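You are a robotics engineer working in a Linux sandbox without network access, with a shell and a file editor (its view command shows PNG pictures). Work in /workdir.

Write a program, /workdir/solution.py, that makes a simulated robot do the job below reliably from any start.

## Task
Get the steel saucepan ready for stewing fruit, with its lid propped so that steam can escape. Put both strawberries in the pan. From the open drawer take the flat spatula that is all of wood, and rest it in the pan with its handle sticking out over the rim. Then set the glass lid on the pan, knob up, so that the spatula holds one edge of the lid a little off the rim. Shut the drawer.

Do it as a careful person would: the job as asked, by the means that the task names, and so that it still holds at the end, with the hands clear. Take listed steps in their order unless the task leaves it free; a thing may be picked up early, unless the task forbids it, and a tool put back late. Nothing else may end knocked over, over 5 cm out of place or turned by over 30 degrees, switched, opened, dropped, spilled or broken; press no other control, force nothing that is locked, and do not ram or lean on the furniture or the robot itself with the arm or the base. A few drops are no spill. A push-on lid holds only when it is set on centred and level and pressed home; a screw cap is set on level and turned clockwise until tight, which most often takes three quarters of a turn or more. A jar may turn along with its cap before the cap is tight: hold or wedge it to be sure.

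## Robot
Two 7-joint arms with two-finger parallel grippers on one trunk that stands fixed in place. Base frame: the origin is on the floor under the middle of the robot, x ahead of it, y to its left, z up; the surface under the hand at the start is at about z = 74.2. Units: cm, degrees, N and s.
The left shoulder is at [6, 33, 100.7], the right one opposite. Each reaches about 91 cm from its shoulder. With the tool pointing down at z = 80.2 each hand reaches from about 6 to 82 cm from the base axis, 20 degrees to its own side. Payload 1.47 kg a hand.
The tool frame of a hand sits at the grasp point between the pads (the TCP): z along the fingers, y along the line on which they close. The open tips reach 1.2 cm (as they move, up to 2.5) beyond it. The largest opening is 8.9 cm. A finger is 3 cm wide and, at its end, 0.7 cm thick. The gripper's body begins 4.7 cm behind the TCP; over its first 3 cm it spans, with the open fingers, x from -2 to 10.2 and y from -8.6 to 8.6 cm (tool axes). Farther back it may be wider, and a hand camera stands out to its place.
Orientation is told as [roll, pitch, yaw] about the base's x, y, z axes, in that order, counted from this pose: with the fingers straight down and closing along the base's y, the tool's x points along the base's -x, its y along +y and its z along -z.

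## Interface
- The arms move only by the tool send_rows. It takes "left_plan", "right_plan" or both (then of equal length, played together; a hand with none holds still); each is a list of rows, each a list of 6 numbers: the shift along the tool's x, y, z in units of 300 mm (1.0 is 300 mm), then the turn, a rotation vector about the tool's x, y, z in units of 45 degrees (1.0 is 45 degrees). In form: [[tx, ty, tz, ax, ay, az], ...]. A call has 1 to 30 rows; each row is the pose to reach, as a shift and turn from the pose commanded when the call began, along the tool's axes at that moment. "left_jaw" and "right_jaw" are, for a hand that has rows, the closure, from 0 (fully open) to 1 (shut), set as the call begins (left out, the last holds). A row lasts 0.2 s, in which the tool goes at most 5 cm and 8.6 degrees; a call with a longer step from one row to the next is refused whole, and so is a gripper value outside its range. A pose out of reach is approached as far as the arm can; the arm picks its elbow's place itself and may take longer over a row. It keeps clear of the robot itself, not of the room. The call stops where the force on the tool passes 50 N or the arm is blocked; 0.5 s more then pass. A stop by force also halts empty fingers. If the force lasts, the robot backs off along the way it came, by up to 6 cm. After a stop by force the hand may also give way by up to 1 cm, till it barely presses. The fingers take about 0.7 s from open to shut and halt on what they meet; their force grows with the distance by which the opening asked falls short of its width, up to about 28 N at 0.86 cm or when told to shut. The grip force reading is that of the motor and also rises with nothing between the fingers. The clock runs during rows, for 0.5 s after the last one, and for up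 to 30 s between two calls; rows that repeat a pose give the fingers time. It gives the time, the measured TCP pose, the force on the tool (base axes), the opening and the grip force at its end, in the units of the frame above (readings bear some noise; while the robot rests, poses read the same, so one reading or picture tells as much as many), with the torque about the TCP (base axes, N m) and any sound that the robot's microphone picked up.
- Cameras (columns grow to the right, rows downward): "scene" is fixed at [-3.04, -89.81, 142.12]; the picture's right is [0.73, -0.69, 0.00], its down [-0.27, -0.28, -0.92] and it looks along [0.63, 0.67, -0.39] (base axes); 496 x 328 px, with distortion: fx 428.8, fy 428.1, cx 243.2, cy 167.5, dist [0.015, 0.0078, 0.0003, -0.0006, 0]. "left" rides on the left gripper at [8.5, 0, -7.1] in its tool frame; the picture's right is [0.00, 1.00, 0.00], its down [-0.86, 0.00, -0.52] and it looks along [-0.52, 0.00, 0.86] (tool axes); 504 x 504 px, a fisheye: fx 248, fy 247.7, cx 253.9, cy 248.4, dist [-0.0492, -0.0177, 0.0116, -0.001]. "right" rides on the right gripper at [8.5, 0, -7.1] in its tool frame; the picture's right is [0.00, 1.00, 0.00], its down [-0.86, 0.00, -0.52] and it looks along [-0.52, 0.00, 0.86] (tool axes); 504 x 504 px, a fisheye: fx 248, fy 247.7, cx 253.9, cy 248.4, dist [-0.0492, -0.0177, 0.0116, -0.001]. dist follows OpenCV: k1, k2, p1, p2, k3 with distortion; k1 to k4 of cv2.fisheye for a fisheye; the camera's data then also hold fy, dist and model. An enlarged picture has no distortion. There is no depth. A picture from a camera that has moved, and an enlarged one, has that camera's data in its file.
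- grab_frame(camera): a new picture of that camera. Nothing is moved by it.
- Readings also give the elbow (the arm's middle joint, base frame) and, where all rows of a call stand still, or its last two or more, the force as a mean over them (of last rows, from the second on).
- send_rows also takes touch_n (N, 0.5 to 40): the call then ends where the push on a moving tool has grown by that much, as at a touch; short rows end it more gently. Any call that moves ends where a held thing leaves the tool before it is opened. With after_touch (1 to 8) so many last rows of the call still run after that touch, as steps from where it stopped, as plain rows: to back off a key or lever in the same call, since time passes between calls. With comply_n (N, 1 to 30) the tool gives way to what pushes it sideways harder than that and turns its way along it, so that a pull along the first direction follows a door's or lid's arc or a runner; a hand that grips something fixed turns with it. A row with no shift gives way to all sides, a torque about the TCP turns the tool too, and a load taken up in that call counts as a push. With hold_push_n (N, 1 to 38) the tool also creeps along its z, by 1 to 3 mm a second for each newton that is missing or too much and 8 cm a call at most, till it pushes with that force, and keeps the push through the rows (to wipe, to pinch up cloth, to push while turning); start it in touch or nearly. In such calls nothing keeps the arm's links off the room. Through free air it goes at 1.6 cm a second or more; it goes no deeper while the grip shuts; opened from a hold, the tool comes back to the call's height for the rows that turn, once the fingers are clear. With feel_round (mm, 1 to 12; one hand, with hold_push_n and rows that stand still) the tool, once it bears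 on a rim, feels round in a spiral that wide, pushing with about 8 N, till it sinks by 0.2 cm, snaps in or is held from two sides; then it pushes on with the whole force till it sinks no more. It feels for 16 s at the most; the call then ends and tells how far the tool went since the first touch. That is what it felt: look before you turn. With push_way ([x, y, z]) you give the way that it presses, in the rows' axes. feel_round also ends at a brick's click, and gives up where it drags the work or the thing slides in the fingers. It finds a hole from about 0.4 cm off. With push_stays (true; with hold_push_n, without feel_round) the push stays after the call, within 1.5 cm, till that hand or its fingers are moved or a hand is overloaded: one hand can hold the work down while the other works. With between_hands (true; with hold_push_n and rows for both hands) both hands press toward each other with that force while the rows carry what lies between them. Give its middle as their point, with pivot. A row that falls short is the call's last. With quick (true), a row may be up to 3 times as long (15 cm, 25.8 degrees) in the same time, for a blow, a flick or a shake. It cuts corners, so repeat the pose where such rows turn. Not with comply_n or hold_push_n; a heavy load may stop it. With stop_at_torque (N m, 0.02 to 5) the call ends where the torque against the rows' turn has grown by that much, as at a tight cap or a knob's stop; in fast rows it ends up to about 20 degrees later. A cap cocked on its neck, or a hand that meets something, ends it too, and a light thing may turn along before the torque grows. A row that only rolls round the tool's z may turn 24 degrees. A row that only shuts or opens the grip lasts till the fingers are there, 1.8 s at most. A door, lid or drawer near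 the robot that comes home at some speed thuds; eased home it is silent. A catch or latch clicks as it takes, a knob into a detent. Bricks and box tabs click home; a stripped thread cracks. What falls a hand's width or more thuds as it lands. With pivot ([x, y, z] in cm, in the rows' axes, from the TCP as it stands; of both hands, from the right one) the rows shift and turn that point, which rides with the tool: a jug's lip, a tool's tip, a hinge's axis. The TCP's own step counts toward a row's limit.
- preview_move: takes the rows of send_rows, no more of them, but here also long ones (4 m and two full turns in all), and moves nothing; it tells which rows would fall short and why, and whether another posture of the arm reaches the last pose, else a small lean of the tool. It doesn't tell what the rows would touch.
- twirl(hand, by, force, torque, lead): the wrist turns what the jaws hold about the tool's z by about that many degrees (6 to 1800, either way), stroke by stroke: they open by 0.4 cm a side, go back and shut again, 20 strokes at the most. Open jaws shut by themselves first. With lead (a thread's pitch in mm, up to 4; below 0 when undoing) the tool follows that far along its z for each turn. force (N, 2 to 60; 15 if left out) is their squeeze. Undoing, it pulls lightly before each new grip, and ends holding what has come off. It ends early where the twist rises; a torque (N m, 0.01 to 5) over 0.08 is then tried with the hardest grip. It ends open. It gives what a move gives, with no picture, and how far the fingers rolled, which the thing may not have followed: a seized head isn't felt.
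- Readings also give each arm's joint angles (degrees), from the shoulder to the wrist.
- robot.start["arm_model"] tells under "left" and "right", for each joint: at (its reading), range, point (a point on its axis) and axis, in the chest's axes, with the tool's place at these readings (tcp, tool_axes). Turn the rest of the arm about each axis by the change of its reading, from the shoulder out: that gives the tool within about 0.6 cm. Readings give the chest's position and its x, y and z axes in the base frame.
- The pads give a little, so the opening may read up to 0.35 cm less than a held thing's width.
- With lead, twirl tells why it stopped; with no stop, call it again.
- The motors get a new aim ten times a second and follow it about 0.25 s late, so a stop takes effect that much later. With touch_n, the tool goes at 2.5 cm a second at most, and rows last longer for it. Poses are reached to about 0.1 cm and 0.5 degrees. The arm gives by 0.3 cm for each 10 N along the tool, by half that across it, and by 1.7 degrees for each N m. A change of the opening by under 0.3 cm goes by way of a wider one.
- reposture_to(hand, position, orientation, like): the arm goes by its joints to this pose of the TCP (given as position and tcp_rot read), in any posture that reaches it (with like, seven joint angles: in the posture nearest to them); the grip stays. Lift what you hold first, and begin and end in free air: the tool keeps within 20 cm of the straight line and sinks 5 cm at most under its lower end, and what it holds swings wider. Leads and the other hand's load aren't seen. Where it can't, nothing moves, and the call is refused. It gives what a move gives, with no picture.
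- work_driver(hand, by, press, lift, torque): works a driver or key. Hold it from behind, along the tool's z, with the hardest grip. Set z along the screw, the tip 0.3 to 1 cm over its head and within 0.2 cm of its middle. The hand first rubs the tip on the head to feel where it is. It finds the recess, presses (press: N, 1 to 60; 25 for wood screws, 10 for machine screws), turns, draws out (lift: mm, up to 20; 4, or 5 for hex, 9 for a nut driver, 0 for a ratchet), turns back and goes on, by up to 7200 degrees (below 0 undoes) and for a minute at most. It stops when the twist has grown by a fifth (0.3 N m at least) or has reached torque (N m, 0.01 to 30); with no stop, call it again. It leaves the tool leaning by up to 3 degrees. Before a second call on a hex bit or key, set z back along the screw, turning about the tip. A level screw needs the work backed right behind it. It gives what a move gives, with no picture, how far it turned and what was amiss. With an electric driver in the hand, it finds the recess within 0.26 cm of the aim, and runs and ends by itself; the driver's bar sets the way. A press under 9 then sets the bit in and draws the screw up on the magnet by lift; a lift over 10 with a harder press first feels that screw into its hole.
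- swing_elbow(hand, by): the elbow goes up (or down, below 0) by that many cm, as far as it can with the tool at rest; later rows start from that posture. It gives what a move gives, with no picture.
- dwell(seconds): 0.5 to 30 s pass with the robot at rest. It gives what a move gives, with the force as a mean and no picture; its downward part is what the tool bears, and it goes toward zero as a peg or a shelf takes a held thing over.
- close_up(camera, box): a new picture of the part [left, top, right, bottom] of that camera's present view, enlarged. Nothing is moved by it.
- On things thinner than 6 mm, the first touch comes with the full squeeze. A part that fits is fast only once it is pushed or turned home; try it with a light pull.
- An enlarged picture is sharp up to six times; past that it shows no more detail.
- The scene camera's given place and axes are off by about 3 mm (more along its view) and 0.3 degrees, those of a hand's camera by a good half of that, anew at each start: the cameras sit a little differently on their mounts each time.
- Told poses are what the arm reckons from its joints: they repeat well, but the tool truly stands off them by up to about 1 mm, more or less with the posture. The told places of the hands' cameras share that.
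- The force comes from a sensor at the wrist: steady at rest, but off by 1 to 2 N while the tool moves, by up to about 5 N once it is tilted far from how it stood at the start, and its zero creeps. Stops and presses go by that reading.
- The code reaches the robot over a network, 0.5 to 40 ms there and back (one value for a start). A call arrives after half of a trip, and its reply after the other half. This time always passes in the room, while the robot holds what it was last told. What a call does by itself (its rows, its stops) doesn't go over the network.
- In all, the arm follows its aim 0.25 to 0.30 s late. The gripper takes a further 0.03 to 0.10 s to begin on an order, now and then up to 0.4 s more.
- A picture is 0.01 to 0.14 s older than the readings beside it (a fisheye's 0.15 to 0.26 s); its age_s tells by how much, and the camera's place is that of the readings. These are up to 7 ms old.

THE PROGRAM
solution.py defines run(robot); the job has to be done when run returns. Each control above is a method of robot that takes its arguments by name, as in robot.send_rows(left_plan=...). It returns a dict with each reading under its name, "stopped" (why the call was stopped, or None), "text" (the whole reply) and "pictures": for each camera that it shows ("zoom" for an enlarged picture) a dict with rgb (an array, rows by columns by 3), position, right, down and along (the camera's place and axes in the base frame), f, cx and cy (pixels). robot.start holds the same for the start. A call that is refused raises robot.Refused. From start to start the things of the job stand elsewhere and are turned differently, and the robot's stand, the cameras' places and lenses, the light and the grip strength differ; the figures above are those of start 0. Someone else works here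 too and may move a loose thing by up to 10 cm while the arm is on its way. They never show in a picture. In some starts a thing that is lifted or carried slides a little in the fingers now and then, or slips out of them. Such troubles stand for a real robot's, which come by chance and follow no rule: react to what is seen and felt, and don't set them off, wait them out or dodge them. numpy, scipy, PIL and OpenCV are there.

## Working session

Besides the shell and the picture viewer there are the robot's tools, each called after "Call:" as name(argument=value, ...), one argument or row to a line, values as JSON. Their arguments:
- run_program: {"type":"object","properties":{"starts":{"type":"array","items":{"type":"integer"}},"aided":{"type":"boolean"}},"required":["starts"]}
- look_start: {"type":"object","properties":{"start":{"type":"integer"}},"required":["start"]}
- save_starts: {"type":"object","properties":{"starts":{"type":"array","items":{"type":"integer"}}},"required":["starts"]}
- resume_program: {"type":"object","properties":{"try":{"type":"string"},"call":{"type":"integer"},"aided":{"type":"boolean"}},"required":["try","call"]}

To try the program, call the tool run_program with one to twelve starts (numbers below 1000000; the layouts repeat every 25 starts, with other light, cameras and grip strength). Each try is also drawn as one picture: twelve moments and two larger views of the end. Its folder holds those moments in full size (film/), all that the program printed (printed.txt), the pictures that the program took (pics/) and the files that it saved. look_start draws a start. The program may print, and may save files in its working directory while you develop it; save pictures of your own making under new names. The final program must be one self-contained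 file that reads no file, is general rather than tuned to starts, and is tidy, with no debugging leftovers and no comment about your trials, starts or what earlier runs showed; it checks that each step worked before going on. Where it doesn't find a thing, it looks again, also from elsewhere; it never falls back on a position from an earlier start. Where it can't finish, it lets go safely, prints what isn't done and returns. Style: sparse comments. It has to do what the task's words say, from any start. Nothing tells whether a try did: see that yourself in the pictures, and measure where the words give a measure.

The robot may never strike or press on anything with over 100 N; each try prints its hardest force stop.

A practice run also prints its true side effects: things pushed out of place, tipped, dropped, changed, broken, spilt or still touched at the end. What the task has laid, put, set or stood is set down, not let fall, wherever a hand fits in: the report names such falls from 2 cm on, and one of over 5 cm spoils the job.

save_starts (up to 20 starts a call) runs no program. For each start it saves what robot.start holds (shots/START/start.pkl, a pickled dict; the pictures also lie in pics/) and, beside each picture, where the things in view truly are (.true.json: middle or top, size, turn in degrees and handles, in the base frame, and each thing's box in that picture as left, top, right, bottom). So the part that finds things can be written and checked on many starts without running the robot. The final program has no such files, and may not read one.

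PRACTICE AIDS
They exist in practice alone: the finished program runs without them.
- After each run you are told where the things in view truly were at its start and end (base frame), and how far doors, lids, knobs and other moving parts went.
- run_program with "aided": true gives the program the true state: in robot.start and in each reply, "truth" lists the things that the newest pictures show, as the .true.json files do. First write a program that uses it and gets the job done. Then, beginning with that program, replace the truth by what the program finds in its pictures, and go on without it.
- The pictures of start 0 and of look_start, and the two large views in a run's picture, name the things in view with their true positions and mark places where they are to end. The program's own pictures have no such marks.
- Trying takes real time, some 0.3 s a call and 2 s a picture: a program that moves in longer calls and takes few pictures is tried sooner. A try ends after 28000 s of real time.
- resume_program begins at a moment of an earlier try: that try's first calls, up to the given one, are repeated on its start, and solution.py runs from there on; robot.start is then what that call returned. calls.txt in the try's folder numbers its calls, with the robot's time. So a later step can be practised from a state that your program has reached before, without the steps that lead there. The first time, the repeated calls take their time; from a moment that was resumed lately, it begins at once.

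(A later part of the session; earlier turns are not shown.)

Call:
run_program(
  starts=[15,16,13,4,21,9],
  aided=true,
)

```text
start 15: the program crashed; ended at 144 s after 117 calls; force stops 0; side effects: none; picture: runs/010_start15/film.png
truly, at the start (base frame, cm): strawberry middle [64.4, 59.8, 92.6], turned -118.0 degrees; saucepan middle [67.7, 21.1, 95.9], turned -79.0 degrees; strawberry middle [78.3, 47.3, 92.3], turned -152.0 degrees; wooden spatula middle [44.7, -21.3, 74.8], turned -174.0 degrees; centre top drawer middle [45.7, 9.3, 76.5], slid to 30.0 (shut 0.0, open 46.0); saucepan lid middle [68.5, -22.3, 93.9], turned -154.0 degrees
truly, at the end (base frame, cm): strawberry middle [64.9, 29.6, 92.6], turned -176.0 degrees; saucepan middle [67.7, 21.1, 95.9], turned -79.0 degrees; strawberry middle [68.6, 27.6, 92.8], turned 156.0 degrees; wooden spatula middle [45.0, -16.6, 74.8], turned -177.0 degrees; centre top drawer middle [45.8, 9.3, 76.5], slid to 29.88 (shut 0.0, open 46.0); saucepan lid middle [68.5, -22.3, 93.9], turned -154.0 degrees; pastry brush middle [49.1, -9.0, 74.8], turned 0.0 degrees; tongs middle [49.7, 2.5, 75.7], turned 0.0 degrees; slotted spoon middle [49.1, 12.0, 75.4], turned 0.0 degrees; turner middle [49.1, 40.0, 75.2], turned 0.0 degrees
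truly, parts that move: centre top drawer slides from 0 (shut) to 460 (open) mm: 300 at the start, 298.8 to 300 on the way, 298.8 at the end; kitchen scale tare button slides from 0 (shut) to 2 (open) mm: -0 at the start, -0 to -0 on the way, -0 at the end; left top drawer slides from 0 (shut) to 460 (open) mm: 0 at the start, 0 to 0 on the way, 0 at the end; blender speed dial turns from 0 (shut) to 120 (open) degrees: 0 at the start, 0 to 0 on the way, 0 at the end; portable cooktop heat dial turns from 210 (shut) to 0 (open) degrees: 210 at the start, 210 to 210 on the way, 210 at the end; dial turns from 0 (shut) to 355 (open) degrees: 0 at the start, 0 to 0 on the way, 0 at the end
falls [np.float64(0.0), np.float64(4.1)] [True, False]
fall 0.0
falls [np.float64(0.0), np.float64(4.1)] [True, False]
fall 0.0
slide [-0.          5.10243458  0.        ]
slide [-0.         0.5254173  0.       ]
slide [-0.         0.1254173  0.       ]
Traceback (most recent call last):
  File "solution.py", line 838, in run
    try: _run(t)
         ~~~~^^^
  File "solution.py", line 792, in run
    j.spatula(); j.put_lid(); j.drawer()
    ~~~~~~~~~^^
  File "solution.py", line 722, in spatula
    arm.move(shift(12*Z)@arm.aim,speed=10)
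    ~~~~~~~~^^^^^^^^^^^^^^^^^^^^^^^^^^^^^^
  File "solution.py", line 341, in move
    raise Trouble(f"the {self.name} arm was stopped on its way")
<run_path>.Trouble: the right arm was stopped on its way

start 16: the program ran to its end; ended at 234 s after 172 calls; force stops 0; side effects: strawberry broken; picture: runs/010_start16/film.png
truly, at the start (base frame, cm): strawberry middle [70.9, 15.8, 92.6], turned 86.0 degrees; saucepan middle [80.8, -8.3, 95.9], turned -97.0 degrees; strawberry middle [74.2, 36.3, 92.3], turned 87.0 degrees; wooden spatula middle [59.8, -30.7, 74.8], turned -5.0 degrees; centre top drawer middle [50.7, -0.7, 76.5], slid to 30.0 (shut 0.0, open 46.0); saucepan lid middle [67.8, -47.8, 93.9], turned 95.0 degrees
truly, at the end (base frame, cm): saucepan middle [80.8, -8.3, 95.9], turned -97.0 degrees; wooden spatula middle [77.8, -3.2, 99.0], turned 39.0 degrees; centre top drawer middle [80.7, -0.7, 76.5], slid to -0.0 (shut 0.0, open 46.0); saucepan lid middle [81.9, 0.1, 103.4], turned 132.0 degrees
truly, parts that move: centre top drawer slides from 0 (shut) to 460 (open) mm: 300 at the start, -0 to 300 on the way, -0 at the end; portable cooktop heat dial turns from 210 (shut) to 0 (open) degrees: 210 at the start, 210 to 210 on the way, 210 at the end; kitchen scale tare button slides from 0 (shut) to 2 (open) mm: -0 at the start, -0 to -0 on the way, -0 at the end; blender speed dial turns from 0 (shut) to 120 (open) degrees: 0 at the start, 0 to 0 on the way, 0 at the end; wide top drawer slides from 0 (shut) to 460 (open) mm: 0 at the start, 0 to 0 on the way, 0 at the end; toaster cancel button slides from 0 (shut) to 2 (open) mm: -0 at the start, -0 to -0 on the way, -0 at the end; toaster browning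 dial turns from 0 (shut) to 250 (open) degrees: 100 at the start, 100 to 100 on the way, 100 at the end; middle drawer slides from 0 (shut) to 460 (open) mm: 0 at the start, 0 to 0 on the way, 0 at the end
falls [np.float64(3.5), np.float64(3.5)] [True, True]
fall 3.0
falls [np.float64(3.5), np.float64(4.1)] [True, False]
fall 3.5
slide [-7.          2.91032411  0.        ]
grip [24. -0.  2.] [ 0.  0. -1.]
grip [26.5 -0.   2.3] [-0.77  0.   -0.64]
rest cost 2.4094220271067415

start 13: the program crashed; ended at 98 s after 91 calls; force stops 0; side effects: strawberry is still touched; picture: runs/010_start13/film.png
truly, at the start (base frame, cm): strawberry middle [88.3, 9.3, 92.6], turned 127.0 degrees; saucepan middle [75.0, -12.6, 95.9], turned -165.0 degrees; strawberry middle [60.3, 43.9, 92.3], turned -82.0 degrees; wooden spatula middle [49.9, -30.3, 74.8], turned 5.0 degrees; centre top drawer middle [50.7, -0.7, 76.5], slid to 30.0 (shut 0.0, open 46.0); saucepan lid middle [68.0, -44.1, 93.9], turned -156.0 degrees
truly, at the end (base frame, cm): strawberry middle [71.4, -13.9, 111.2], turned 42.0 degrees; saucepan middle [75.0, -12.6, 95.9], turned -165.0 degrees; strawberry middle [60.3, 43.9, 92.3], turned -82.0 degrees; wooden spatula middle [49.9, -30.3, 74.8], turned 5.0 degrees; centre top drawer middle [50.7, -0.7, 76.5], slid to 30.0 (shut 0.0, open 46.0); saucepan lid middle [68.0, -44.1, 93.9], turned -156.0 degrees; portable cooktop heat dial middle [94.9, -16.0, 94.7], turned to 210.0 degrees (shut 210.0, open 0.0); tongs middle [54.6, -7.5, 75.7], turned 0.0 degrees; pastry brush middle [54.0, -19.0, 74.8], turned 0.0 degrees; slice of bread middle [98.4, -42.1, 92.3]; slotted spoon middle [54.0, 2.0, 75.4], turned 0.0 degrees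; side plate middle [98.5, -42.0, 92.0], turned -90.0 degrees
truly, parts that move: centre top drawer slides from 0 (shut) to 460 (open) mm: 300 at the start, 300 to 300 on the way, 300 at the end; portable cooktop heat dial turns from 210 (shut) to 0 (open) degrees: 210 at the start, 210 to 210 on the way, 210 at the end; kitchen scale tare button slides from 0 (shut) to 2 (open) mm: -0 at the start, -0 to -0 on the way, -0 at the end; blender speed dial turns from 0 (shut) to 120 (open) degrees: 0 at the start, 0 to 0 on the way, 0 at the end
falls [9, np.float64(1.4)] [True, False]
Traceback (most recent call last):
  File "solution.py", line 838, in run
    try: _run(t)
         ~~~~^^^
  File "solution.py", line 791, in run
    j.berry('strawberry3.4','strawberry3.2'); j.berry('strawberry3.2','strawberry3.4'); j.left.park()
    ~~~~~~~^^^^^^^^^^^^^^^^^^^^^^^^^^^^^^^^^
  File "solution.py", line 700, in berry
    if arm.squeeze<1: raise Trouble('lost berry')
                      ^^^^^^^^^^^^^^^^^^^^^^^^^^^
<run_path>.Trouble: lost berry

start 4: the program crashed; ended at 90 s after 77 calls; force stops 0; side effects: strawberry is still touched; picture: runs/010_start4/film.png
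truly, at the start (base frame, cm): strawberry middle [75.0, 27.3, 92.6], turned 21.0 degrees; saucepan middle [68.0, -3.1, 95.9], turned -90.0 degrees; strawberry middle [59.5, 59.7, 92.3], turned -3.0 degrees; wooden spatula middle [53.3, -34.5, 74.8], turned 3.0 degrees; centre top drawer middle [45.7, -5.7, 76.5], slid to 30.0 (shut 0.0, open 46.0); saucepan lid middle [65.7, -43.4, 93.9], turned 60.0 degrees
truly, at the end (base frame, cm): strawberry middle [67.0, 5.5, 93.1], turned -21.0 degrees; saucepan middle [68.0, -3.1, 95.9], turned -90.0 degrees; strawberry middle [57.0, 10.2, 111.5], turned -32.0 degrees; wooden spatula middle [53.3, -34.5, 74.8], turned 3.0 degrees; centre top drawer middle [45.7, -5.7, 76.5], slid to 30.0 (shut 0.0, open 46.0); saucepan lid middle [65.7, -43.4, 93.9], turned 60.0 degrees; whisk middle [49.0, 15.0, 76.9], turned 0.0 degrees; slotted spoon middle [49.0, -3.0, 75.4], turned 0.0 degrees; turner middle [49.0, 25.0, 75.2], turned 0.0 degrees; tongs middle [49.6, -12.5, 75.7], turned 0.0 degrees
truly, parts that move: centre top drawer slides from 0 (shut) to 460 (open) mm: 300 at the start, 300 to 300 on the way, 300 at the end; kitchen scale tare button slides from 0 (shut) to 2 (open) mm: -0 at the start, -0 to -0 on the way, -0 at the end; blender speed dial turns from 0 (shut) to 120 (open) degrees: 0 at the start, 0 to 0 on the way, 0 at the end; portable cooktop heat dial turns from 210 (shut) to 0 (open) degrees: 210 at the start, 210 to 210 on the way, 210 at the end; left top drawer slides from 0 (shut) to 460 (open) mm: 0 at the start, 0 to 0 on the way, 0 at the end
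falls [np.float64(0.0), np.float64(0.5)] [True, False]
fall 0.0
falls [np.float64(0.0), np.float64(0.0)] [True, False]
Traceback (most recent call last):
  File "solution.py", line 838, in run
    try: _run(t)
         ~~~~^^^
  File "solution.py", line 791, in run
    j.berry('strawberry3.4','strawberry3.2'); j.berry('strawberry3.2','strawberry3.4'); j.left.park()
                                              ~~~~~~~^^^^^^^^^^^^^^^^^^^^^^^^^^^^^^^^^
  File "solution.py", line 700, in berry
    if arm.squeeze<1: raise Trouble('lost berry')
                      ^^^^^^^^^^^^^^^^^^^^^^^^^^^
<run_path>.Trouble: lost berry

start 21: the program crashed; ended at 204 s after 173 calls; force stops 0; side effects: none; picture: runs/010_start21/film.png
truly, at the start (base frame, cm): strawberry middle [85.6, 41.3, 92.6], turned -162.0 degrees; saucepan middle [71.4, -13.0, 95.9], turned 175.0 degrees; strawberry middle [82.5, 17.3, 92.3], turned -50.0 degrees; wooden spatula middle [50.0, -37.3, 74.8], turned 4.0 degrees; centre top drawer middle [50.7, -10.7, 76.5], slid to 30.0 (shut 0.0, open 46.0); saucepan lid middle [69.1, -43.8, 93.9], turned 130.0 degrees
truly, at the end (base frame, cm): strawberry middle [82.0, -13.2, 92.6], turned -176.0 degrees; saucepan middle [71.4, -13.0, 95.9], turned 175.0 degrees; strawberry middle [82.2, -8.7, 92.8], turned 56.0 degrees; wooden spatula middle [55.7, -38.9, 74.8], turned 3.0 degrees; centre top drawer middle [50.7, -10.7, 76.5], slid to 30.0 (shut 0.0, open 46.0); saucepan lid middle [69.1, -43.8, 93.9], turned 130.0 degrees; pastry brush middle [54.0, -29.0, 74.8], turned 0.0 degrees; tongs middle [54.6, -17.5, 75.7], turned 0.0 degrees
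truly, parts that move: centre top drawer slides from 0 (shut) to 460 (open) mm: 300 at the start, 300 to 300 on the way, 300 at the end; kitchen scale tare button slides from 0 (shut) to 2 (open) mm: -0 at the start, -0 to -0 on the way, -0 at the end; blender speed dial turns from 0 (shut) to 120 (open) degrees: 0 at the start, 0 to 0 on the way, 0 at the end; left top drawer slides from 0 (shut) to 460 (open) mm: 0 at the start, 0 to 0 on the way, 0 at the end; dial turns from 0 (shut) to 355 (open) degrees: 0 at the start, 0 to 0 on the way, 0 at the end; portable cooktop heat dial turns from 210 (shut) to 0 (open) degrees: 210 at the start, 210 to 210 on the way, 210 at the end; middle drawer slides from 0 (shut) to 460 (open) mm: 0 at the start, 0 to 0 on the way, 0 at the end
falls [np.float64(4.1), np.float64(1.0)] [True, False]
fall 0.0
falls [np.float64(4.1), np.float64(1.4)] [True, False]
fall 1.0
grip [22.5 -0.   2. ] [ 0.  0. -1.]
Traceback (most recent call last):
  File "solution.py", line 838, in run
    try: _run(t)
         ~~~~^^^
  File "solution.py", line 792, in run
    j.spatula(); j.put_lid(); j.drawer()
    ~~~~~~~~~^^
  File "solution.py", line 738, in spatula
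    if arm.width<0.5: raise Trouble('lost spatula')
                      ^^^^^^^^^^^^^^^^^^^^^^^^^^^^^
<run_path>.Trouble: lost spatula

start 9: the program crashed; ended at 82 s after 58 calls; force stops 0; side effects: strawberry is still touched; picture: runs/010_start9/film.png
truly, at the start (base frame, cm): strawberry middle [65.6, 11.5, 92.6], turned -71.0 degrees; saucepan middle [82.0, -0.9, 95.9], turned 86.0 degrees; strawberry middle [72.0, 34.7, 92.3], turned -158.0 degrees; wooden spatula middle [59.0, -22.0, 74.8], turned 0.0 degrees; centre top drawer middle [55.7, 4.3, 76.5], slid to 30.0 (shut 0.0, open 46.0); saucepan lid middle [78.5, -35.3, 93.9], turned 151.0 degrees
truly, at the end (base frame, cm): saucepan middle [82.0, -0.9, 95.9], turned 86.0 degrees; strawberry middle [71.5, 34.5, 96.2], turned -158.0 degrees; wooden spatula middle [59.0, -22.0, 74.8], turned 0.0 degrees; centre top drawer middle [55.7, 4.3, 76.5], slid to 30.0 (shut 0.0, open 46.0); saucepan lid middle [78.5, -35.3, 93.9], turned 151.0 degrees; cereal bowl middle [94.2, 27.0, 94.4], turned -90.0 degrees; turner middle [59.0, 35.0, 75.2], turned 0.0 degrees; whisk middle [59.0, 25.0, 76.9], turned 0.0 degrees; slotted spoon middle [59.0, 7.0, 75.4], turned 0.0 degrees; blender speed dial middle [115.7, 37.0, 99.5], turned to 0.0 degrees (shut 0.0, open 120.0); tongs middle [59.6, -2.5, 75.7], turned 0.0 degrees
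truly, parts that move: centre top drawer slides from 0 (shut) to 460 (open) mm: 300 at the start, 300 to 300 on the way, 300 at the end; portable cooktop heat dial turns from 210 (shut) to 0 (open) degrees: 210 at the start, 210 to 210 on the way, 210 at the end; kitchen scale tare button slides from 0 (shut) to 2 (open) mm: -0 at the start, -0 to -0 on the way, -0 at the end; blender speed dial turns from 0 (shut) to 120 (open) degrees: 0 at the start, 0 to 0 on the way, 0 at the end
falls [np.float64(4.1), np.float64(0.0)] [True, True]
fall 1.0
falls [np.float64(4.1), np.float64(2.6)] [True, False]
Traceback (most recent call last):
  File "solution.py", line 838, in run
    try: _run(t)
         ~~~~^^^
  File "solution.py", line 791, in run
    j.berry('strawberry3.4','strawberry3.2'); j.berry('strawberry3.2','strawberry3.4'); j.left.park()
                                              ~~~~~~~^^^^^^^^^^^^^^^^^^^^^^^^^^^^^^^^^
  File "solution.py", line 694, in berry
    giver.travel(way[-1]); giver.look(); giver.move(way[1],speed=8); giver.feel(shift(-0.3*Z)@way[0],1.2,1.2)
                 ~~~^^^^
TypeError: 'NoneType' object is not subscriptable
```

```bash
cd /workdir && cat > dev/tr.sh <<'E'
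#!/bin/bash
# usage: tr.sh run first last  (compact)
awk -v a=$2 -v b=$3 '/^[0-9]/{n=$1} n>=a&&n<=b' runs/$1/trace.txt | sed -E 's/ j \[[^]]*\]//; s/; the commanded pose.*//; s/stopped in row ([0-9]+) \((left|right) hand\):/STOP\1/; s/the force on the tool changed by as much as was asked/touch/; s/the held thing left the tool/left-tool/; s/, /,/g; s/^ +/  /' | cut -c1-${4:-190}
E
chmod +x dev/tr.sh
for s in 15 16 13 4 21 9; do echo "== $s"; grep -E "^[0-9]+ t[0-9]+ berry" runs/010_start$s/trace.txt | sed -E 's/^([0-9]+) t[0-9]+ berry\/([a-z_\/]+) .* w ([0-9.]+) ([0-9.]+) j \[[^]]*\](.{0,9}).*/\1:\2:\3:\4\5/; s/pick\/grip/g/; s/look_at\/travel\/move/L/; s/travel\/move/T/; s/ stopped /!/' | awk -F: '$4+0>0.3' | tr '\n' ' '; echo; done
```

```text
== 15
26:g:3.27:1.4 27:g:3.27:1.3 28:g:3.27:1.4 29:g:3.27:1.6 30:g:3.27:1.0 31:g:3.27:1.3 32:g:3.27:1.6 33:g:3.27:1.0 34:g:3.27:1.6 35:g:3.27:1.5 36:g:3.27:1.2 37:g:3.27:1.4 38:g:3.27:1.5 39:g:3.27:1.3 40:g:3.27:1.2 41:g:3.27:1.4 42:g:3.27:1.6 43:g:3.27:1.0 44:g:3.27:1.7 45:g:3.27:1.3 46:pick/move:3.27:1.8 48:L:3.27:1.7 51:T:3.27:1.6 53:move:3.27:1.8 54:feel:3.27:1.0 71:g:3.21:3.1 72:pick/move:3.21:2.7 74:L:3.21:3.0 77:T:3.21:2.4 79:move:3.21:3.0 80:feel:3.15:2.9 
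== 16
26:g:3.23:0.5 27:g:3.2:1.5 28:g:3.2:1.3 29:g:3.2:1.8 30:g:3.2:2.2 31:pick/move:3.2:2.4 33:L:3.2:1.9 36:T:3.2:1.8 38:move:3.2:2.1 39:feel:3.2:2.3 55:g:3.28:0.5 56:g:3.17:1.0! 57:g:3.17:0.6 58:g:3.17:1.1 59:g:3.17:0.6 60:g:3.17:0.9 61:g:3.17:1.2 62:g:3.17:0.8 67:g:3.04:0.6 68:g:3.04:0.7 69:g:3.04:0.4 70:g:2.91:1.3! 71:g:2.91:1.1 72:g:2.91:1.4 73:g:2.91:1.5 74:g:2.91:1.1 75:g:2.91:1.9 76:pick/move:2.91:1.3 78:L:2.91:1.4 81:T:2.91:1.2 83:move:2.91:1.1 84:feel:2.91:0.7 
== 13
24:g:3.4:0.4 25:g:3.28:1.3! 26:g:3.28:1.4 27:g:3.28:1.0 28:g:3.28:1.3 29:g:3.28:1.3 30:g:3.28:0.9 31:g:3.28:1.4 32:g:3.28:1.1 33:g:3.28:1.5 34:g:3.28:1.1 35:g:3.28:1.4 36:g:3.28:1.3 37:g:3.28:1.2 38:g:3.28:1.2 39:g:3.28:0.6 40:g:3.28:1.3 41:g:3.28:1.3 42:g:3.28:1.5 43:g:3.28:1.3 44:g:3.28:0.7 45:g:3.28:1.0 46:pick/move:3.28:1.2 48:T:3.28:1.3 50:move:3.28:0.8 51:feel:3.28:1.0 68:g:3.25:1.1 69:g:3.25:0.9 70:g:3.25:0.9 71:g:3.25:0.8 72:g:3.25:1.3 73:g:3.25:0.8 74:g:3.25:1.0 75:g:3.25:1.2 76:g:3.25:1.3 77:g:3.25:0.6 78:g:3.25:1.2 79:g:3.25:1.4 80:g:3.25:1.1 81:g:3.25:1.0 82:g:3.25:0.8 83:g:3.25:1.2 84:g:3.25:1.0 85:g:3.25:1.6 86:g:3.25:0.8 87:g:3.25:1.4 88:pick/move:3.25:1.4 90:L:3.25:0.9 
== 4
27:g:3.26:0.5 28:g:3.18:2.0 29:pick/move:3.18:0.8 31:L:3.18:1.2 34:T:3.18:1.5 36:move:3.18:1.7 37:feel:3.18:1.4 51:g:3.89:0.7 55:g:3.29:1.3 56:g:3.29:0.8 57:g:3.29:1.1 58:g:3.29:0.7 59:g:3.29:1.5 60:g:3.29:1.3 61:g:3.29:1.3 62:g:3.29:1.5 63:g:3.29:1.7 64:g:3.29:1.4 65:g:3.29:1.1 66:g:3.29:0.7 67:g:3.29:1.2 68:g:3.29:0.9 69:g:3.29:1.3 70:g:3.29:1.0 71:g:3.29:1.5 72:g:3.29:1.1 73:g:3.29:1.5 74:pick/move:3.29:1.1 
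== 21
25:g:3.28:0.6 27:g:3.12:1.8! 28:g:3.12:1.6 29:g:3.12:1.0 30:g:3.12:1.6 31:g:3.12:1.2 32:g:3.12:1.2 33:g:3.12:1.7 34:g:3.12:1.5 35:g:3.12:1.4 36:g:3.12:1.2 37:g:3.12:1.2 38:g:3.12:1.8 39:g:3.12:1.1 40:g:3.12:1.5 41:g:3.12:1.5 42:g:3.12:1.1 43:g:3.12:1.6 44:g:3.12:1.3 45:g:3.12:1.6 46:pick/move:3.12:1.5 48:T:3.12:1.0 50:move:3.12:1.6 51:feel:3.12:1.4 68:g:3.08:1.8 69:g:3.08:1.5 70:g:3.08:1.9 71:g:3.08:1.1 72:g:3.08:2.0 73:pick/move:3.08:1.9 75:L:3.08:1.4 78:T:3.08:2.2 80:move:3.08:1.6 81:feel:3.08:1.7! 99:g:3.36:0.5 100:g:3.24:1.2! 101:g:3.24:0.9 102:g:3.24:1.4 103:g:3.24:1.1 105:g:3.2:2.8 106:pick/move:3.2:3.1 108:T:3.16:2.8 110:move:3.16:2.8 111:feel:3.16:2.1! 129:g:3.12:1.6 130:g:3.12:1.1 131:g:3.12:1.7 132:g:3.12:1.7 133:g:3.12:1.5 134:g:3.12:1.3 135:g:3.12:1.1 136:g:3.12:1.8 137:g:3.12:1.3 138:g:3.12:1.4 139:g:3.12:1.1 140:g:3.12:1.5 141:g:3.12:1.5 142:g:3.12:1.4 143:g:3.12:1.8 144:g:3.12:1.9 145:g:3.12:1.3 146:g:3.12:1.9 147:g:3.12:1.6 148:pick/move:3.12:1.7 150:L:3.12:2.0 153:T:3.12:1.4 155:move:3.12:1.7 156:feel:3.12:1.4 
== 9
28:g:3.19:2.1 29:pick/move:3.19:1.9 31:L:3.19:2.1 34:T:3.19:1.5 36:move:3.19:1.8 37:feel:3.19:2.0 56:g:3.19:1.9 57:g:3.19:2.2 58:pick/move:3.19:2.3 
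```

```bash
cd /workdir && dev/tr.sh 010_start16 36 45 150;  dev/tr.sh 010_start16 61 70 150; dev/tr.sh 010_start16 83 172 150 | grep -v grab_frame
```

```text
36 t53 berry/travel/move l [79.38,0.92,105.16] [0.2,35.0,156.6] F [-0.1,0.2,-0.2] w 3.2 1.8
  TRUE strawberry3.4 [80.0,0.5,103.8] 145.0 20
37 berry/look grab_frame left
38 t55 berry/move l [80.94,0.27,98.85] [0.3,35.0,156.6] F [-0.1,0.4,-0.2] w 3.2 2.1
  TRUE strawberry3.4 [81.6,-0.2,97.5] 145.0 20
39 t57 berry/feel l [81.14,0.18,97.25] [0.2,35.0,156.6] F [-0.1,-0.1,0.1] w 3.2 2.3
  TRUE strawberry3.4 [81.8,-0.3,95.9] 145.0 20
40 t58 berry/grip l [81.14,0.17,97.25] [0.2,35.0,156.6] F [0.0,-0.1,0.1] w 3.97 0.1
  TRUE strawberry3.4 [82.8,-1.1,92.6] 160.0 39
41 t60 berry/move l [79.34,1.04,105.07] [0.2,35.0,156.6] F [-0.1,-0.2,0.2] w 3.97 0.0
43 t62 berry/look_at/travel/move l [69.9,5.08,112.91] [0.1,38.0,156.5] F [-0.2,0.1,0.3] w 3.97 0.1
44 berry/look_at/look grab_frame left
PRINT falls [np.float64(3.5),np.float64(4.1)] [True,False]
61 t83 berry/pick/grip l [74.1,36.16,94.11] [-0.1,15.0,-117.4] F [-0.1,0.2,0.0] w 3.17 1.2
62 t84 berry/pick/grip l [74.1,36.16,94.11] [-0.1,15.0,-117.4] F [-0.2,0.2,0.0] w 3.17 0.8
63 t84 berry/pick/grip l [74.1,36.16,94.11] [-0.1,15.0,-117.4] F [0.0,0.2,-0.2] w 3.17 0.3
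64 t86 berry/pick/grip l [74.11,36.16,94.12] [-0.1,15.0,-117.4] F [-0.3,0.1,0.2] w 3.47 0.0 STOP1 left-tool
65 t87 berry/pick/grip l [74.11,36.16,94.13] [-0.1,15.0,-117.4] F [-0.5,0.1,0.3] w 3.33 0.0
66 t88 berry/pick/grip l [74.11,36.16,94.13] [-0.1,15.0,-117.4] F [-0.5,0.3,0.0] w 3.17 0.0
67 t90 berry/pick/grip l [74.11,36.16,94.13] [-0.1,15.0,-117.4] F [-0.2,0.2,0.1] w 3.04 0.6
68 t90 berry/pick/grip l [74.11,36.16,94.13] [-0.1,15.0,-117.4] F [-0.3,0.1,0.1] w 3.04 0.7
69 t91 berry/pick/grip l [74.11,36.16,94.13] [-0.1,15.0,-117.4] F [-0.3,0.1,0.0] w 3.04 0.4
70 t93 berry/pick/grip l [74.11,36.15,94.14] [0.0,15.0,-117.4] F [-0.5,0.0,0.1] w 2.91 1.3 STOP1 left-tool
83 t106 berry/move l [78.33,1.43,99.41] [-0.1,29.9,156.4] F [-0.3,0.0,0.1] w 2.91 1.1
  TRUE strawberry3.2 [78.8,0.8,97.7] 2.0 36
84 t107 berry/feel l [78.48,1.42,97.89] [-0.1,29.8,156.4] F [-0.4,-0.3,0.3] w 2.91 0.7
  TRUE strawberry3.2 [79.0,0.8,96.2] 2.0 36
85 t108 berry/grip l [78.47,1.41,97.9] [-0.1,29.8,156.4] F [-0.4,-0.2,0.1] w 3.6 0.1
  TRUE strawberry3.4 [83.7,-0.9,92.6] 118.0 52
  TRUE strawberry3.2 [79.4,2.0,92.7] 11.0 73
86 t110 berry/move l [76.91,2.05,105.24] [-0.1,29.8,156.4] F [0.1,-0.2,-0.1] w 3.6 0.1
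  TRUE strawberry3.4 [83.7,-0.8,92.6] 116.0 54
88 t112 berry/look_at/travel/move l [69.96,5.12,112.94] [0.2,38.0,156.6] F [-0.3,0.2,0.2] w 3.6 0.0
91 t116 park/travel/move l [40.02,45.98,117.99] [-0.2,9.8,-160.0] F [-0.2,-0.3,0.1] w 3.6 0.0
93 t118 spatula/travel/move r [44.98,-25.9,102.02] [0.1,4.8,179.9] F [-0.1,0.1,-0.2] w 2.8 0.0
PRINT slide [-7.          2.91032411  0.        ]
96 t122 spatula/travel/move r [46.13,-29.48,89.84] [-0.3,0.1,-90.1] F [0.1,-0.1,-0.3] w 0.19 0.0
98 t124 spatula/move r [46.05,-29.51,78.96] [-0.4,0.1,-90.1] F [0.0,0.0,0.2] w 0.19 0.1
99 t126 spatula/feel r [46.16,-29.51,77.84] [-0.3,0.1,-90.1] F [-0.2,-0.4,0.7] w 0.19 0.0 STOP6 touch
100 t131 spatula r [39.34,-26.63,77.83] [0.0,0.1,-90.2] F [1.8,-0.7,3.7] w 0.24 1.0
  TRUE wooden spatula5.7 [53.1,-27.8,74.8] -4.0 2
101 t134 spatula/move r [39.2,-26.54,89.48] [-0.4,0.1,-90.1] F [0.1,0.1,0.1] w 0.19 0.1
  TRUE wooden spatula5.7 [52.8,-27.8,74.8] -4.0 0
103 t136 spatula/travel/move r [44.87,-25.71,101.62] [0.1,4.9,180.0] F [0.3,0.0,-0.1] w 2.8 0.0
PRINT grip [24. -0.  2.] [ 0.  0. -1.]
106 t139 spatula/travel/move r [43.5,-27.08,86.37] [0.3,-0.1,176.0] F [0.2,0.4,0.1] w 2.56 0.0
108 t140 spatula/move r [43.51,-27.12,77.63] [0.3,0.0,176.0] F [0.0,0.4,0.0] w 2.56 0.0
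109 t142 spatula/feel r [43.54,-27.09,76.77] [0.3,0.0,176.0] F [-0.6,-0.2,0.9] w 2.56 0.1 STOP6 touch
110 t143 spatula/move r [43.53,-27.08,76.85] [0.3,0.0,176.0] F [-0.2,0.2,-0.1] w 2.56 0.1
111 t144 spatula/grip r [43.52,-27.08,76.85] [0.3,0.0,176.0] F [-0.2,0.1,0.0] w 1.28 28.0
112 t150 spatula/move r [33.37,-27.08,104.71] [-0.1,-20.2,176.1] F [-0.1,0.1,-0.6] w 1.28 28.1
  TRUE wooden spatula5.7 [41.4,-27.6,99.5] -4.0 20
115 t156 spatula/travel/move r [59.56,-64.35,97.62] [0.1,0.1,149.8] F [-0.1,0.4,0.2] w 1.28 27.7
  TRUE wooden spatula5.7 [67.7,-69.0,95.5] -30.0 1
116 t157 spatula/move r [59.49,-64.33,94.7] [0.1,0.0,149.8] F [0.0,0.2,-0.3] w 1.28 27.7
  TRUE wooden spatula5.7 [67.6,-69.0,92.6] -30.0 1
117 t159 spatula/feel r [59.49,-64.34,93.67] [0.1,0.0,149.8] F [-0.1,0.4,0.4] w 1.28 28.1 STOP6 touch
  TRUE wooden spatula5.7 [67.6,-69.0,91.6] -30.0 1
118 t160 spatula/grip r [59.49,-64.34,93.67] [0.1,0.0,149.8] F [0.0,0.2,0.1] w 2.8 0.1
119 t161 spatula/move r [59.55,-64.27,100.73] [0.1,0.1,149.8] F [0.0,0.3,0.2] w 2.8 0.1
PRINT grip [26.5 -0.   2.3] [-0.77  0.   -0.64]
122 t164 spatula/travel/move r [53.22,-60.64,102.47] [0.3,49.8,150.2] F [0.2,0.2,0.1] w 2.64 0.0
124 t166 spatula/move r [57.0,-62.87,94.92] [0.3,49.8,150.2] F [0.1,0.2,-0.1] w 2.64 0.0
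125 t168 spatula/feel r [57.65,-63.26,93.81] [0.3,49.8,150.2] F [0.3,0.1,0.0] w 2.64 0.0 STOP7 touch
126 t169 spatula/move r [57.59,-63.16,93.83] [0.3,49.7,150.2] F [0.0,0.2,0.2] w 2.64 0.0
127 t170 spatula/grip r [57.6,-63.15,93.85] [0.3,49.8,150.2] F [0.4,0.2,0.5] w 1.28 28.2
128 t172 spatula/move r [56.71,-62.76,97.76] [0.4,49.7,150.2] F [0.3,0.2,-0.3] w 1.28 27.4
  TRUE wooden spatula5.7 [66.8,-68.6,95.4] -31.0 1
PRINT rest cost 2.4094220271067415
131 t177 spatula/travel/move r [66.45,-12.87,108.69] [0.5,42.6,-139.8] F [-0.2,0.3,-0.6] w 1.28 28.1
  TRUE wooden spatula5.7 [75.1,-5.6,104.8] 39.0 8
133 t179 spatula/move r [70.53,-9.53,108.91] [0.1,18.6,-140.0] F [0.0,0.0,-0.5] w 1.25 27.9
  TRUE wooden spatula5.7 [77.0,-4.0,100.4] 40.0 35
134 t182 spatula/feel r [70.69,-9.33,107.1] [0.1,18.7,-140.0] F [0.1,0.4,-0.1] w 1.25 27.7 STOP10 touch
  TRUE wooden spatula5.7 [77.5,-3.6,99.2] 40.0 31
135 t183 spatula/grip r [70.69,-9.34,107.1] [0.1,18.7,-140.0] F [0.0,0.2,-0.1] w 3.04 0.1
  TRUE wooden spatula5.7 [77.8,-3.2,99.0] 39.0 31
136 t184 spatula/move r [69.52,-10.36,111.88] [0.1,18.7,-140.0] F [-0.1,0.0,-0.3] w 3.04 0.1
138 t186 spatula/look_at/travel/move r [69.93,-5.24,113.0] [0.2,38.0,-156.3] F [0.0,0.2,0.0] w 3.04 0.0
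141 t190 put_lid/travel/move r [62.58,-46.53,102.42] [0.5,55.1,167.0] F [0.3,0.0,-0.2] w 6.53 0.2
143 t191 put_lid/move r [66.22,-47.45,97.94] [0.5,55.1,167.0] F [0.4,0.2,0.0] w 6.53 0.1
144 t192 put_lid/feel r [66.91,-47.63,96.97] [0.5,55.1,167.0] F [0.3,0.1,-0.1] w 6.53 0.1
145 t193 put_lid/grip r [66.92,-47.66,97.01] [0.4,55.1,166.9] F [0.3,0.4,0.0] w 4.08 27.4
146 t195 put_lid/move r [66.93,-47.55,99.89] [0.5,55.0,166.9] F [0.3,0.1,-2.9] w 4.08 28.1
  TRUE saucepan lid18.0 [67.8,-47.7,96.8] 95.0 0
147 t196 put_lid/grip r [66.92,-47.59,99.92] [0.4,55.0,166.9] F [0.4,0.2,-3.0] w 4.08 27.3
150 t202 put_lid/travel/move r [81.35,-0.15,111.3] [2.8,48.2,-154.4] F [0.5,0.2,-3.4] w 4.08 27.7
  TRUE saucepan lid18.0 [81.9,0.1,108.1] 132.0 7
153 t203 put_lid/move r [81.31,-0.16,108.38] [2.8,48.3,-154.4] F [-0.4,0.2,-3.1] w 4.08 28.1
  TRUE saucepan lid18.0 [81.8,0.1,105.2] 132.0 7
154 t206 put_lid/feel r [81.33,-0.15,106.61] [2.7,48.4,-154.5] F [-0.1,0.0,-1.3] w 4.08 27.8 STOP11 touch
  TRUE saucepan lid18.0 [81.9,0.1,103.4] 132.0 6
155 t207 put_lid/grip r [81.26,-0.19,106.64] [2.7,47.9,-154.5] F [0.2,0.0,-2.3] w 4.08 27.7
156 t208 put_lid/grip r [81.26,-0.2,106.63] [2.6,47.9,-154.5] F [0.1,0.3,-0.3] w 6.0 0.1
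157 t210 put_lid/move r [77.8,-1.59,111.25] [2.6,47.9,-154.5] F [0.3,0.2,-0.4] w 6.0 0.1
159 t212 put_lid/look_at/travel/move r [69.99,-5.2,113.02] [0.5,37.8,-156.0] F [0.2,0.1,-0.1] w 6.0 0.0
162 t214 drawer/travel/move r [25.99,-4.04,93.61] [0.4,14.7,-179.8] F [0.4,0.2,-0.1] w 0.48 0.1
163 t216 drawer/move r [25.93,-3.98,85.62] [0.4,14.6,-179.8] F [0.1,0.2,0.0] w 0.48 0.1
164 t219 drawer/feel r [30.47,-3.99,85.53] [0.4,14.5,-179.9] F [-0.8,0.2,-0.3] w 0.45 0.9
  TRUE centre top drawer [53.5,-0.7,76.5] None None
165 t225 drawer/move r [54.95,-3.88,84.57] [0.4,54.7,-179.5] F [0.2,0.7,0.1] w 0.48 0.1 heard: click
  TRUE centre top drawer [80.7,-0.7,76.5] None None
166 t228 drawer/feel r [56.9,-3.83,84.48] [0.5,54.6,-179.5] F [0.1,0.2,-0.1] w 0.48 0.0 STOP12 touch
167 t230 drawer/move r [51.03,-3.96,87.56] [0.4,54.6,-179.5] F [0.2,0.3,-0.1] w 0.48 0.1
168 t232 drawer/move r [44.05,-25.9,104.01] [-0.1,5.5,180.0] F [0.1,0.2,0.2] w 0.48 0.0
171 t234 drawer/park/travel/move r [39.99,-46.17,118.04] [-0.3,10.2,160.0] F [0.4,0.1,-0.2] w 0.48 0.0
172 drawer close_up scene
cpu 13.456092876
```

View /workdir/runs/010_start16/film.png

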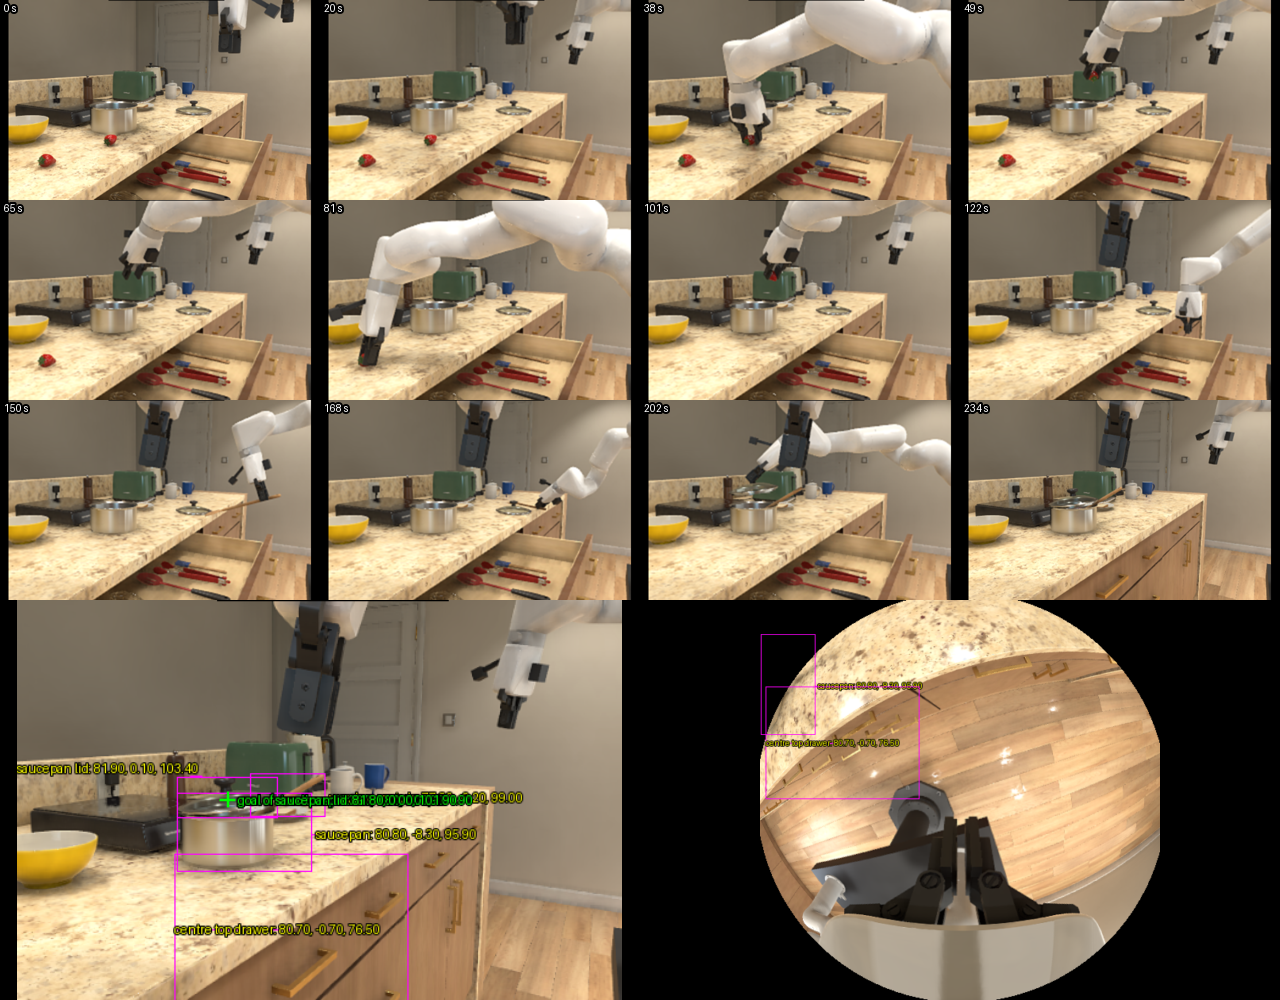

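```bash
cd /workdir && cat > dev/stub.py <<'E'
def run(robot):
    robot.dwell(seconds=.5)
E
cp dev/stub.py solution.py
```

```text
(no output)
```

Call:
resume_program(
  try="010_start16",
  call=84,
)

```text
start 16: the program ran to its end; ended at 108 s after 1 calls; force stops 0; side effects: strawberry broken; strawberry is still touched; picture: runs/011_start16/film.png
truly, at the start (base frame, cm): strawberry middle [70.9, 15.8, 92.6], turned 86.0 degrees; saucepan middle [80.8, -8.3, 95.9], turned -97.0 degrees; strawberry middle [74.2, 36.3, 92.3], turned 87.0 degrees; wooden spatula middle [59.8, -30.7, 74.8], turned -5.0 degrees; centre top drawer middle [50.7, -0.7, 76.5], slid to 30.0 (shut 0.0, open 46.0); saucepan lid middle [67.8, -47.8, 93.9], turned 95.0 degrees
truly, at the end (base frame, cm): strawberry middle [82.8, -1.1, 92.6], turned 159.0 degrees; saucepan middle [80.8, -8.3, 95.9], turned -97.0 degrees; wooden spatula middle [59.8, -30.7, 74.8], turned -5.0 degrees; centre top drawer middle [50.7, -0.7, 76.5], slid to 30.0 (shut 0.0, open 46.0); saucepan lid middle [67.8, -47.8, 93.9], turned 95.0 degrees; portable cooktop heat dial middle [94.9, -16.0, 94.7], turned to 210.0 degrees (shut 210.0, open 0.0); cereal bowl middle [97.0, 26.2, 94.4], turned -90.0 degrees; tongs middle [54.6, -7.5, 75.7], turned 0.0 degrees; slotted spoon middle [54.0, 2.0, 75.4], turned 0.0 degrees; portable cooktop middle [112.5, -8.0, 94.2], turned -90.0 degrees; pastry brush middle [54.0, -19.0, 74.8], turned 0.0 degrees; whisk middle [54.0, 20.0, 76.9], turned 0.0 degrees; turner middle [54.0, 30.0, 75.2], turned 0.0 degrees
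truly, parts that move: centre top drawer slides from 0 (shut) to 460 (open) mm: 300 at the start, 300 to 300 on the way, 300 at the end; portable cooktop heat dial turns from 210 (shut) to 0 (open) degrees: 210 at the start, 210 to 210 on the way, 210 at the end
```

Call:
resume_program(
  try="010_start16",
  call=88,
)

```text
start 16: the program ran to its end; ended at 113 s after 1 calls; force stops 0; side effects: strawberry broken; picture: runs/012_start16/film.png
truly, at the start (base frame, cm): strawberry middle [70.9, 15.8, 92.6], turned 86.0 degrees; saucepan middle [80.8, -8.3, 95.9], turned -97.0 degrees; strawberry middle [74.2, 36.3, 92.3], turned 87.0 degrees; wooden spatula middle [59.8, -30.7, 74.8], turned -5.0 degrees; centre top drawer middle [50.7, -0.7, 76.5], slid to 30.0 (shut 0.0, open 46.0); saucepan lid middle [67.8, -47.8, 93.9], turned 95.0 degrees
truly, at the end (base frame, cm): strawberry middle [83.7, -0.8, 92.6], turned 116.0 degrees; saucepan middle [80.8, -8.3, 95.9], turned -97.0 degrees; strawberry middle [79.4, 2.0, 92.7], turned 11.0 degrees; wooden spatula middle [59.8, -30.7, 74.8], turned -5.0 degrees; centre top drawer middle [50.7, -0.7, 76.5], slid to 30.0 (shut 0.0, open 46.0); saucepan lid middle [67.8, -47.8, 93.9], turned 95.0 degrees; portable cooktop heat dial middle [94.9, -16.0, 94.7], turned to 210.0 degrees (shut 210.0, open 0.0); cereal bowl middle [97.0, 26.2, 94.4], turned -90.0 degrees; slotted spoon middle [54.0, 2.0, 75.4], turned 0.0 degrees; tongs middle [54.6, -7.5, 75.7], turned 0.0 degrees; whisk middle [54.0, 20.0, 76.9], turned 0.0 degrees
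truly, parts that move: centre top drawer slides from 0 (shut) to 460 (open) mm: 300 at the start, 300 to 300 on the way, 300 at the end; portable cooktop heat dial turns from 210 (shut) to 0 (open) degrees: 210 at the start, 210 to 210 on the way, 210 at the end
```

Call:
resume_program(
  try="010_start16",
  call=43,
)

```text
start 16: the program ran to its end; ended at 63 s after 1 calls; force stops 0; side effects: none; picture: runs/013_start16/film.png
truly, at the start (base frame, cm): strawberry middle [70.9, 15.8, 92.6], turned 86.0 degrees; saucepan middle [80.8, -8.3, 95.9], turned -97.0 degrees; strawberry middle [74.2, 36.3, 92.3], turned 87.0 degrees; wooden spatula middle [59.8, -30.7, 74.8], turned -5.0 degrees; centre top drawer middle [50.7, -0.7, 76.5], slid to 30.0 (shut 0.0, open 46.0); saucepan lid middle [67.8, -47.8, 93.9], turned 95.0 degrees
truly, at the end (base frame, cm): strawberry middle [82.8, -1.1, 92.6], turned 159.0 degrees; saucepan middle [80.8, -8.3, 95.9], turned -97.0 degrees; strawberry middle [74.2, 36.3, 92.3], turned 87.0 degrees; wooden spatula middle [59.8, -30.7, 74.8], turned -5.0 degrees; centre top drawer middle [50.7, -0.7, 76.5], slid to 30.0 (shut 0.0, open 46.0); saucepan lid middle [67.8, -47.8, 93.9], turned 95.0 degrees; portable cooktop heat dial middle [94.9, -16.0, 94.7], turned to 210.0 degrees (shut 210.0, open 0.0); cereal bowl middle [97.0, 26.2, 94.4], turned -90.0 degrees; slotted spoon middle [54.0, 2.0, 75.4], turned 0.0 degrees; tongs middle [54.6, -7.5, 75.7], turned 0.0 degrees; whisk middle [54.0, 20.0, 76.9], turned 0.0 degrees
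truly, parts that move: centre top drawer slides from 0 (shut) to 460 (open) mm: 300 at the start, 300 to 300 on the way, 300 at the end; portable cooktop heat dial turns from 210 (shut) to 0 (open) degrees: 210 at the start, 210 to 210 on the way, 210 at the end
```

Call:
resume_program(
  try="010_start16",
  call=63,
)

```text
start 16: the program ran to its end; ended at 85 s after 1 calls; force stops 0; side effects: strawberry is still touched; picture: runs/014_start16/film.png
truly, at the start (base frame, cm): strawberry middle [70.9, 15.8, 92.6], turned 86.0 degrees; saucepan middle [80.8, -8.3, 95.9], turned -97.0 degrees; strawberry middle [74.2, 36.3, 92.3], turned 87.0 degrees; wooden spatula middle [59.8, -30.7, 74.8], turned -5.0 degrees; centre top drawer middle [50.7, -0.7, 76.5], slid to 30.0 (shut 0.0, open 46.0); saucepan lid middle [67.8, -47.8, 93.9], turned 95.0 degrees
truly, at the end (base frame, cm): strawberry middle [82.8, -1.1, 92.6], turned 159.0 degrees; saucepan middle [80.8, -8.3, 95.9], turned -97.0 degrees; strawberry middle [74.5, 36.1, 92.3], turned 86.0 degrees; wooden spatula middle [59.8, -30.7, 74.8], turned -5.0 degrees; centre top drawer middle [50.7, -0.7, 76.5], slid to 30.0 (shut 0.0, open 46.0); saucepan lid middle [67.8, -47.8, 93.9], turned 95.0 degrees; cereal bowl middle [97.0, 26.2, 94.4], turned -90.0 degrees; turner middle [54.0, 30.0, 75.2], turned 0.0 degrees; whisk middle [54.0, 20.0, 76.9], turned 0.0 degrees; blender speed dial middle [110.7, 32.0, 99.5], turned to 0.0 degrees (shut 0.0, open 120.0); slotted spoon middle [54.0, 2.0, 75.4], turned 0.0 degrees
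truly, parts that move: centre top drawer slides from 0 (shut) to 460 (open) mm: 300 at the start, 300 to 300 on the way, 300 at the end; portable cooktop heat dial turns from 210 (shut) to 0 (open) degrees: 210 at the start, 210 to 210 on the way, 210 at the end; blender speed dial turns from 0 (shut) to 120 (open) degrees: 0 at the start, 0 to 0 on the way, 0 at the end
```

Call:
resume_program(
  try="010_start16",
  call=69,
)

```text
start 16: the program ran to its end; ended at 92 s after 1 calls; force stops 0; side effects: strawberry broken; strawberry is still touched; picture: runs/015_start16/film.png
truly, at the start (base frame, cm): strawberry middle [70.9, 15.8, 92.6], turned 86.0 degrees; saucepan middle [80.8, -8.3, 95.9], turned -97.0 degrees; strawberry middle [74.2, 36.3, 92.3], turned 87.0 degrees; wooden spatula middle [59.8, -30.7, 74.8], turned -5.0 degrees; centre top drawer middle [50.7, -0.7, 76.5], slid to 30.0 (shut 0.0, open 46.0); saucepan lid middle [67.8, -47.8, 93.9], turned 95.0 degrees
truly, at the end (base frame, cm): saucepan middle [80.8, -8.3, 95.9], turned -97.0 degrees; strawberry middle [74.5, 36.1, 92.3], turned 86.0 degrees; wooden spatula middle [59.8, -30.7, 74.8], turned -5.0 degrees; centre top drawer middle [50.7, -0.7, 76.5], slid to 30.0 (shut 0.0, open 46.0); saucepan lid middle [67.8, -47.8, 93.9], turned 95.0 degrees; cereal bowl middle [97.0, 26.2, 94.4], turned -90.0 degrees; turner middle [54.0, 30.0, 75.2], turned 0.0 degrees; whisk middle [54.0, 20.0, 76.9], turned 0.0 degrees; slotted spoon middle [54.0, 2.0, 75.4], turned 0.0 degrees
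truly, parts that move: centre top drawer slides from 0 (shut) to 460 (open) mm: 300 at the start, 300 to 300 on the way, 300 at the end
```

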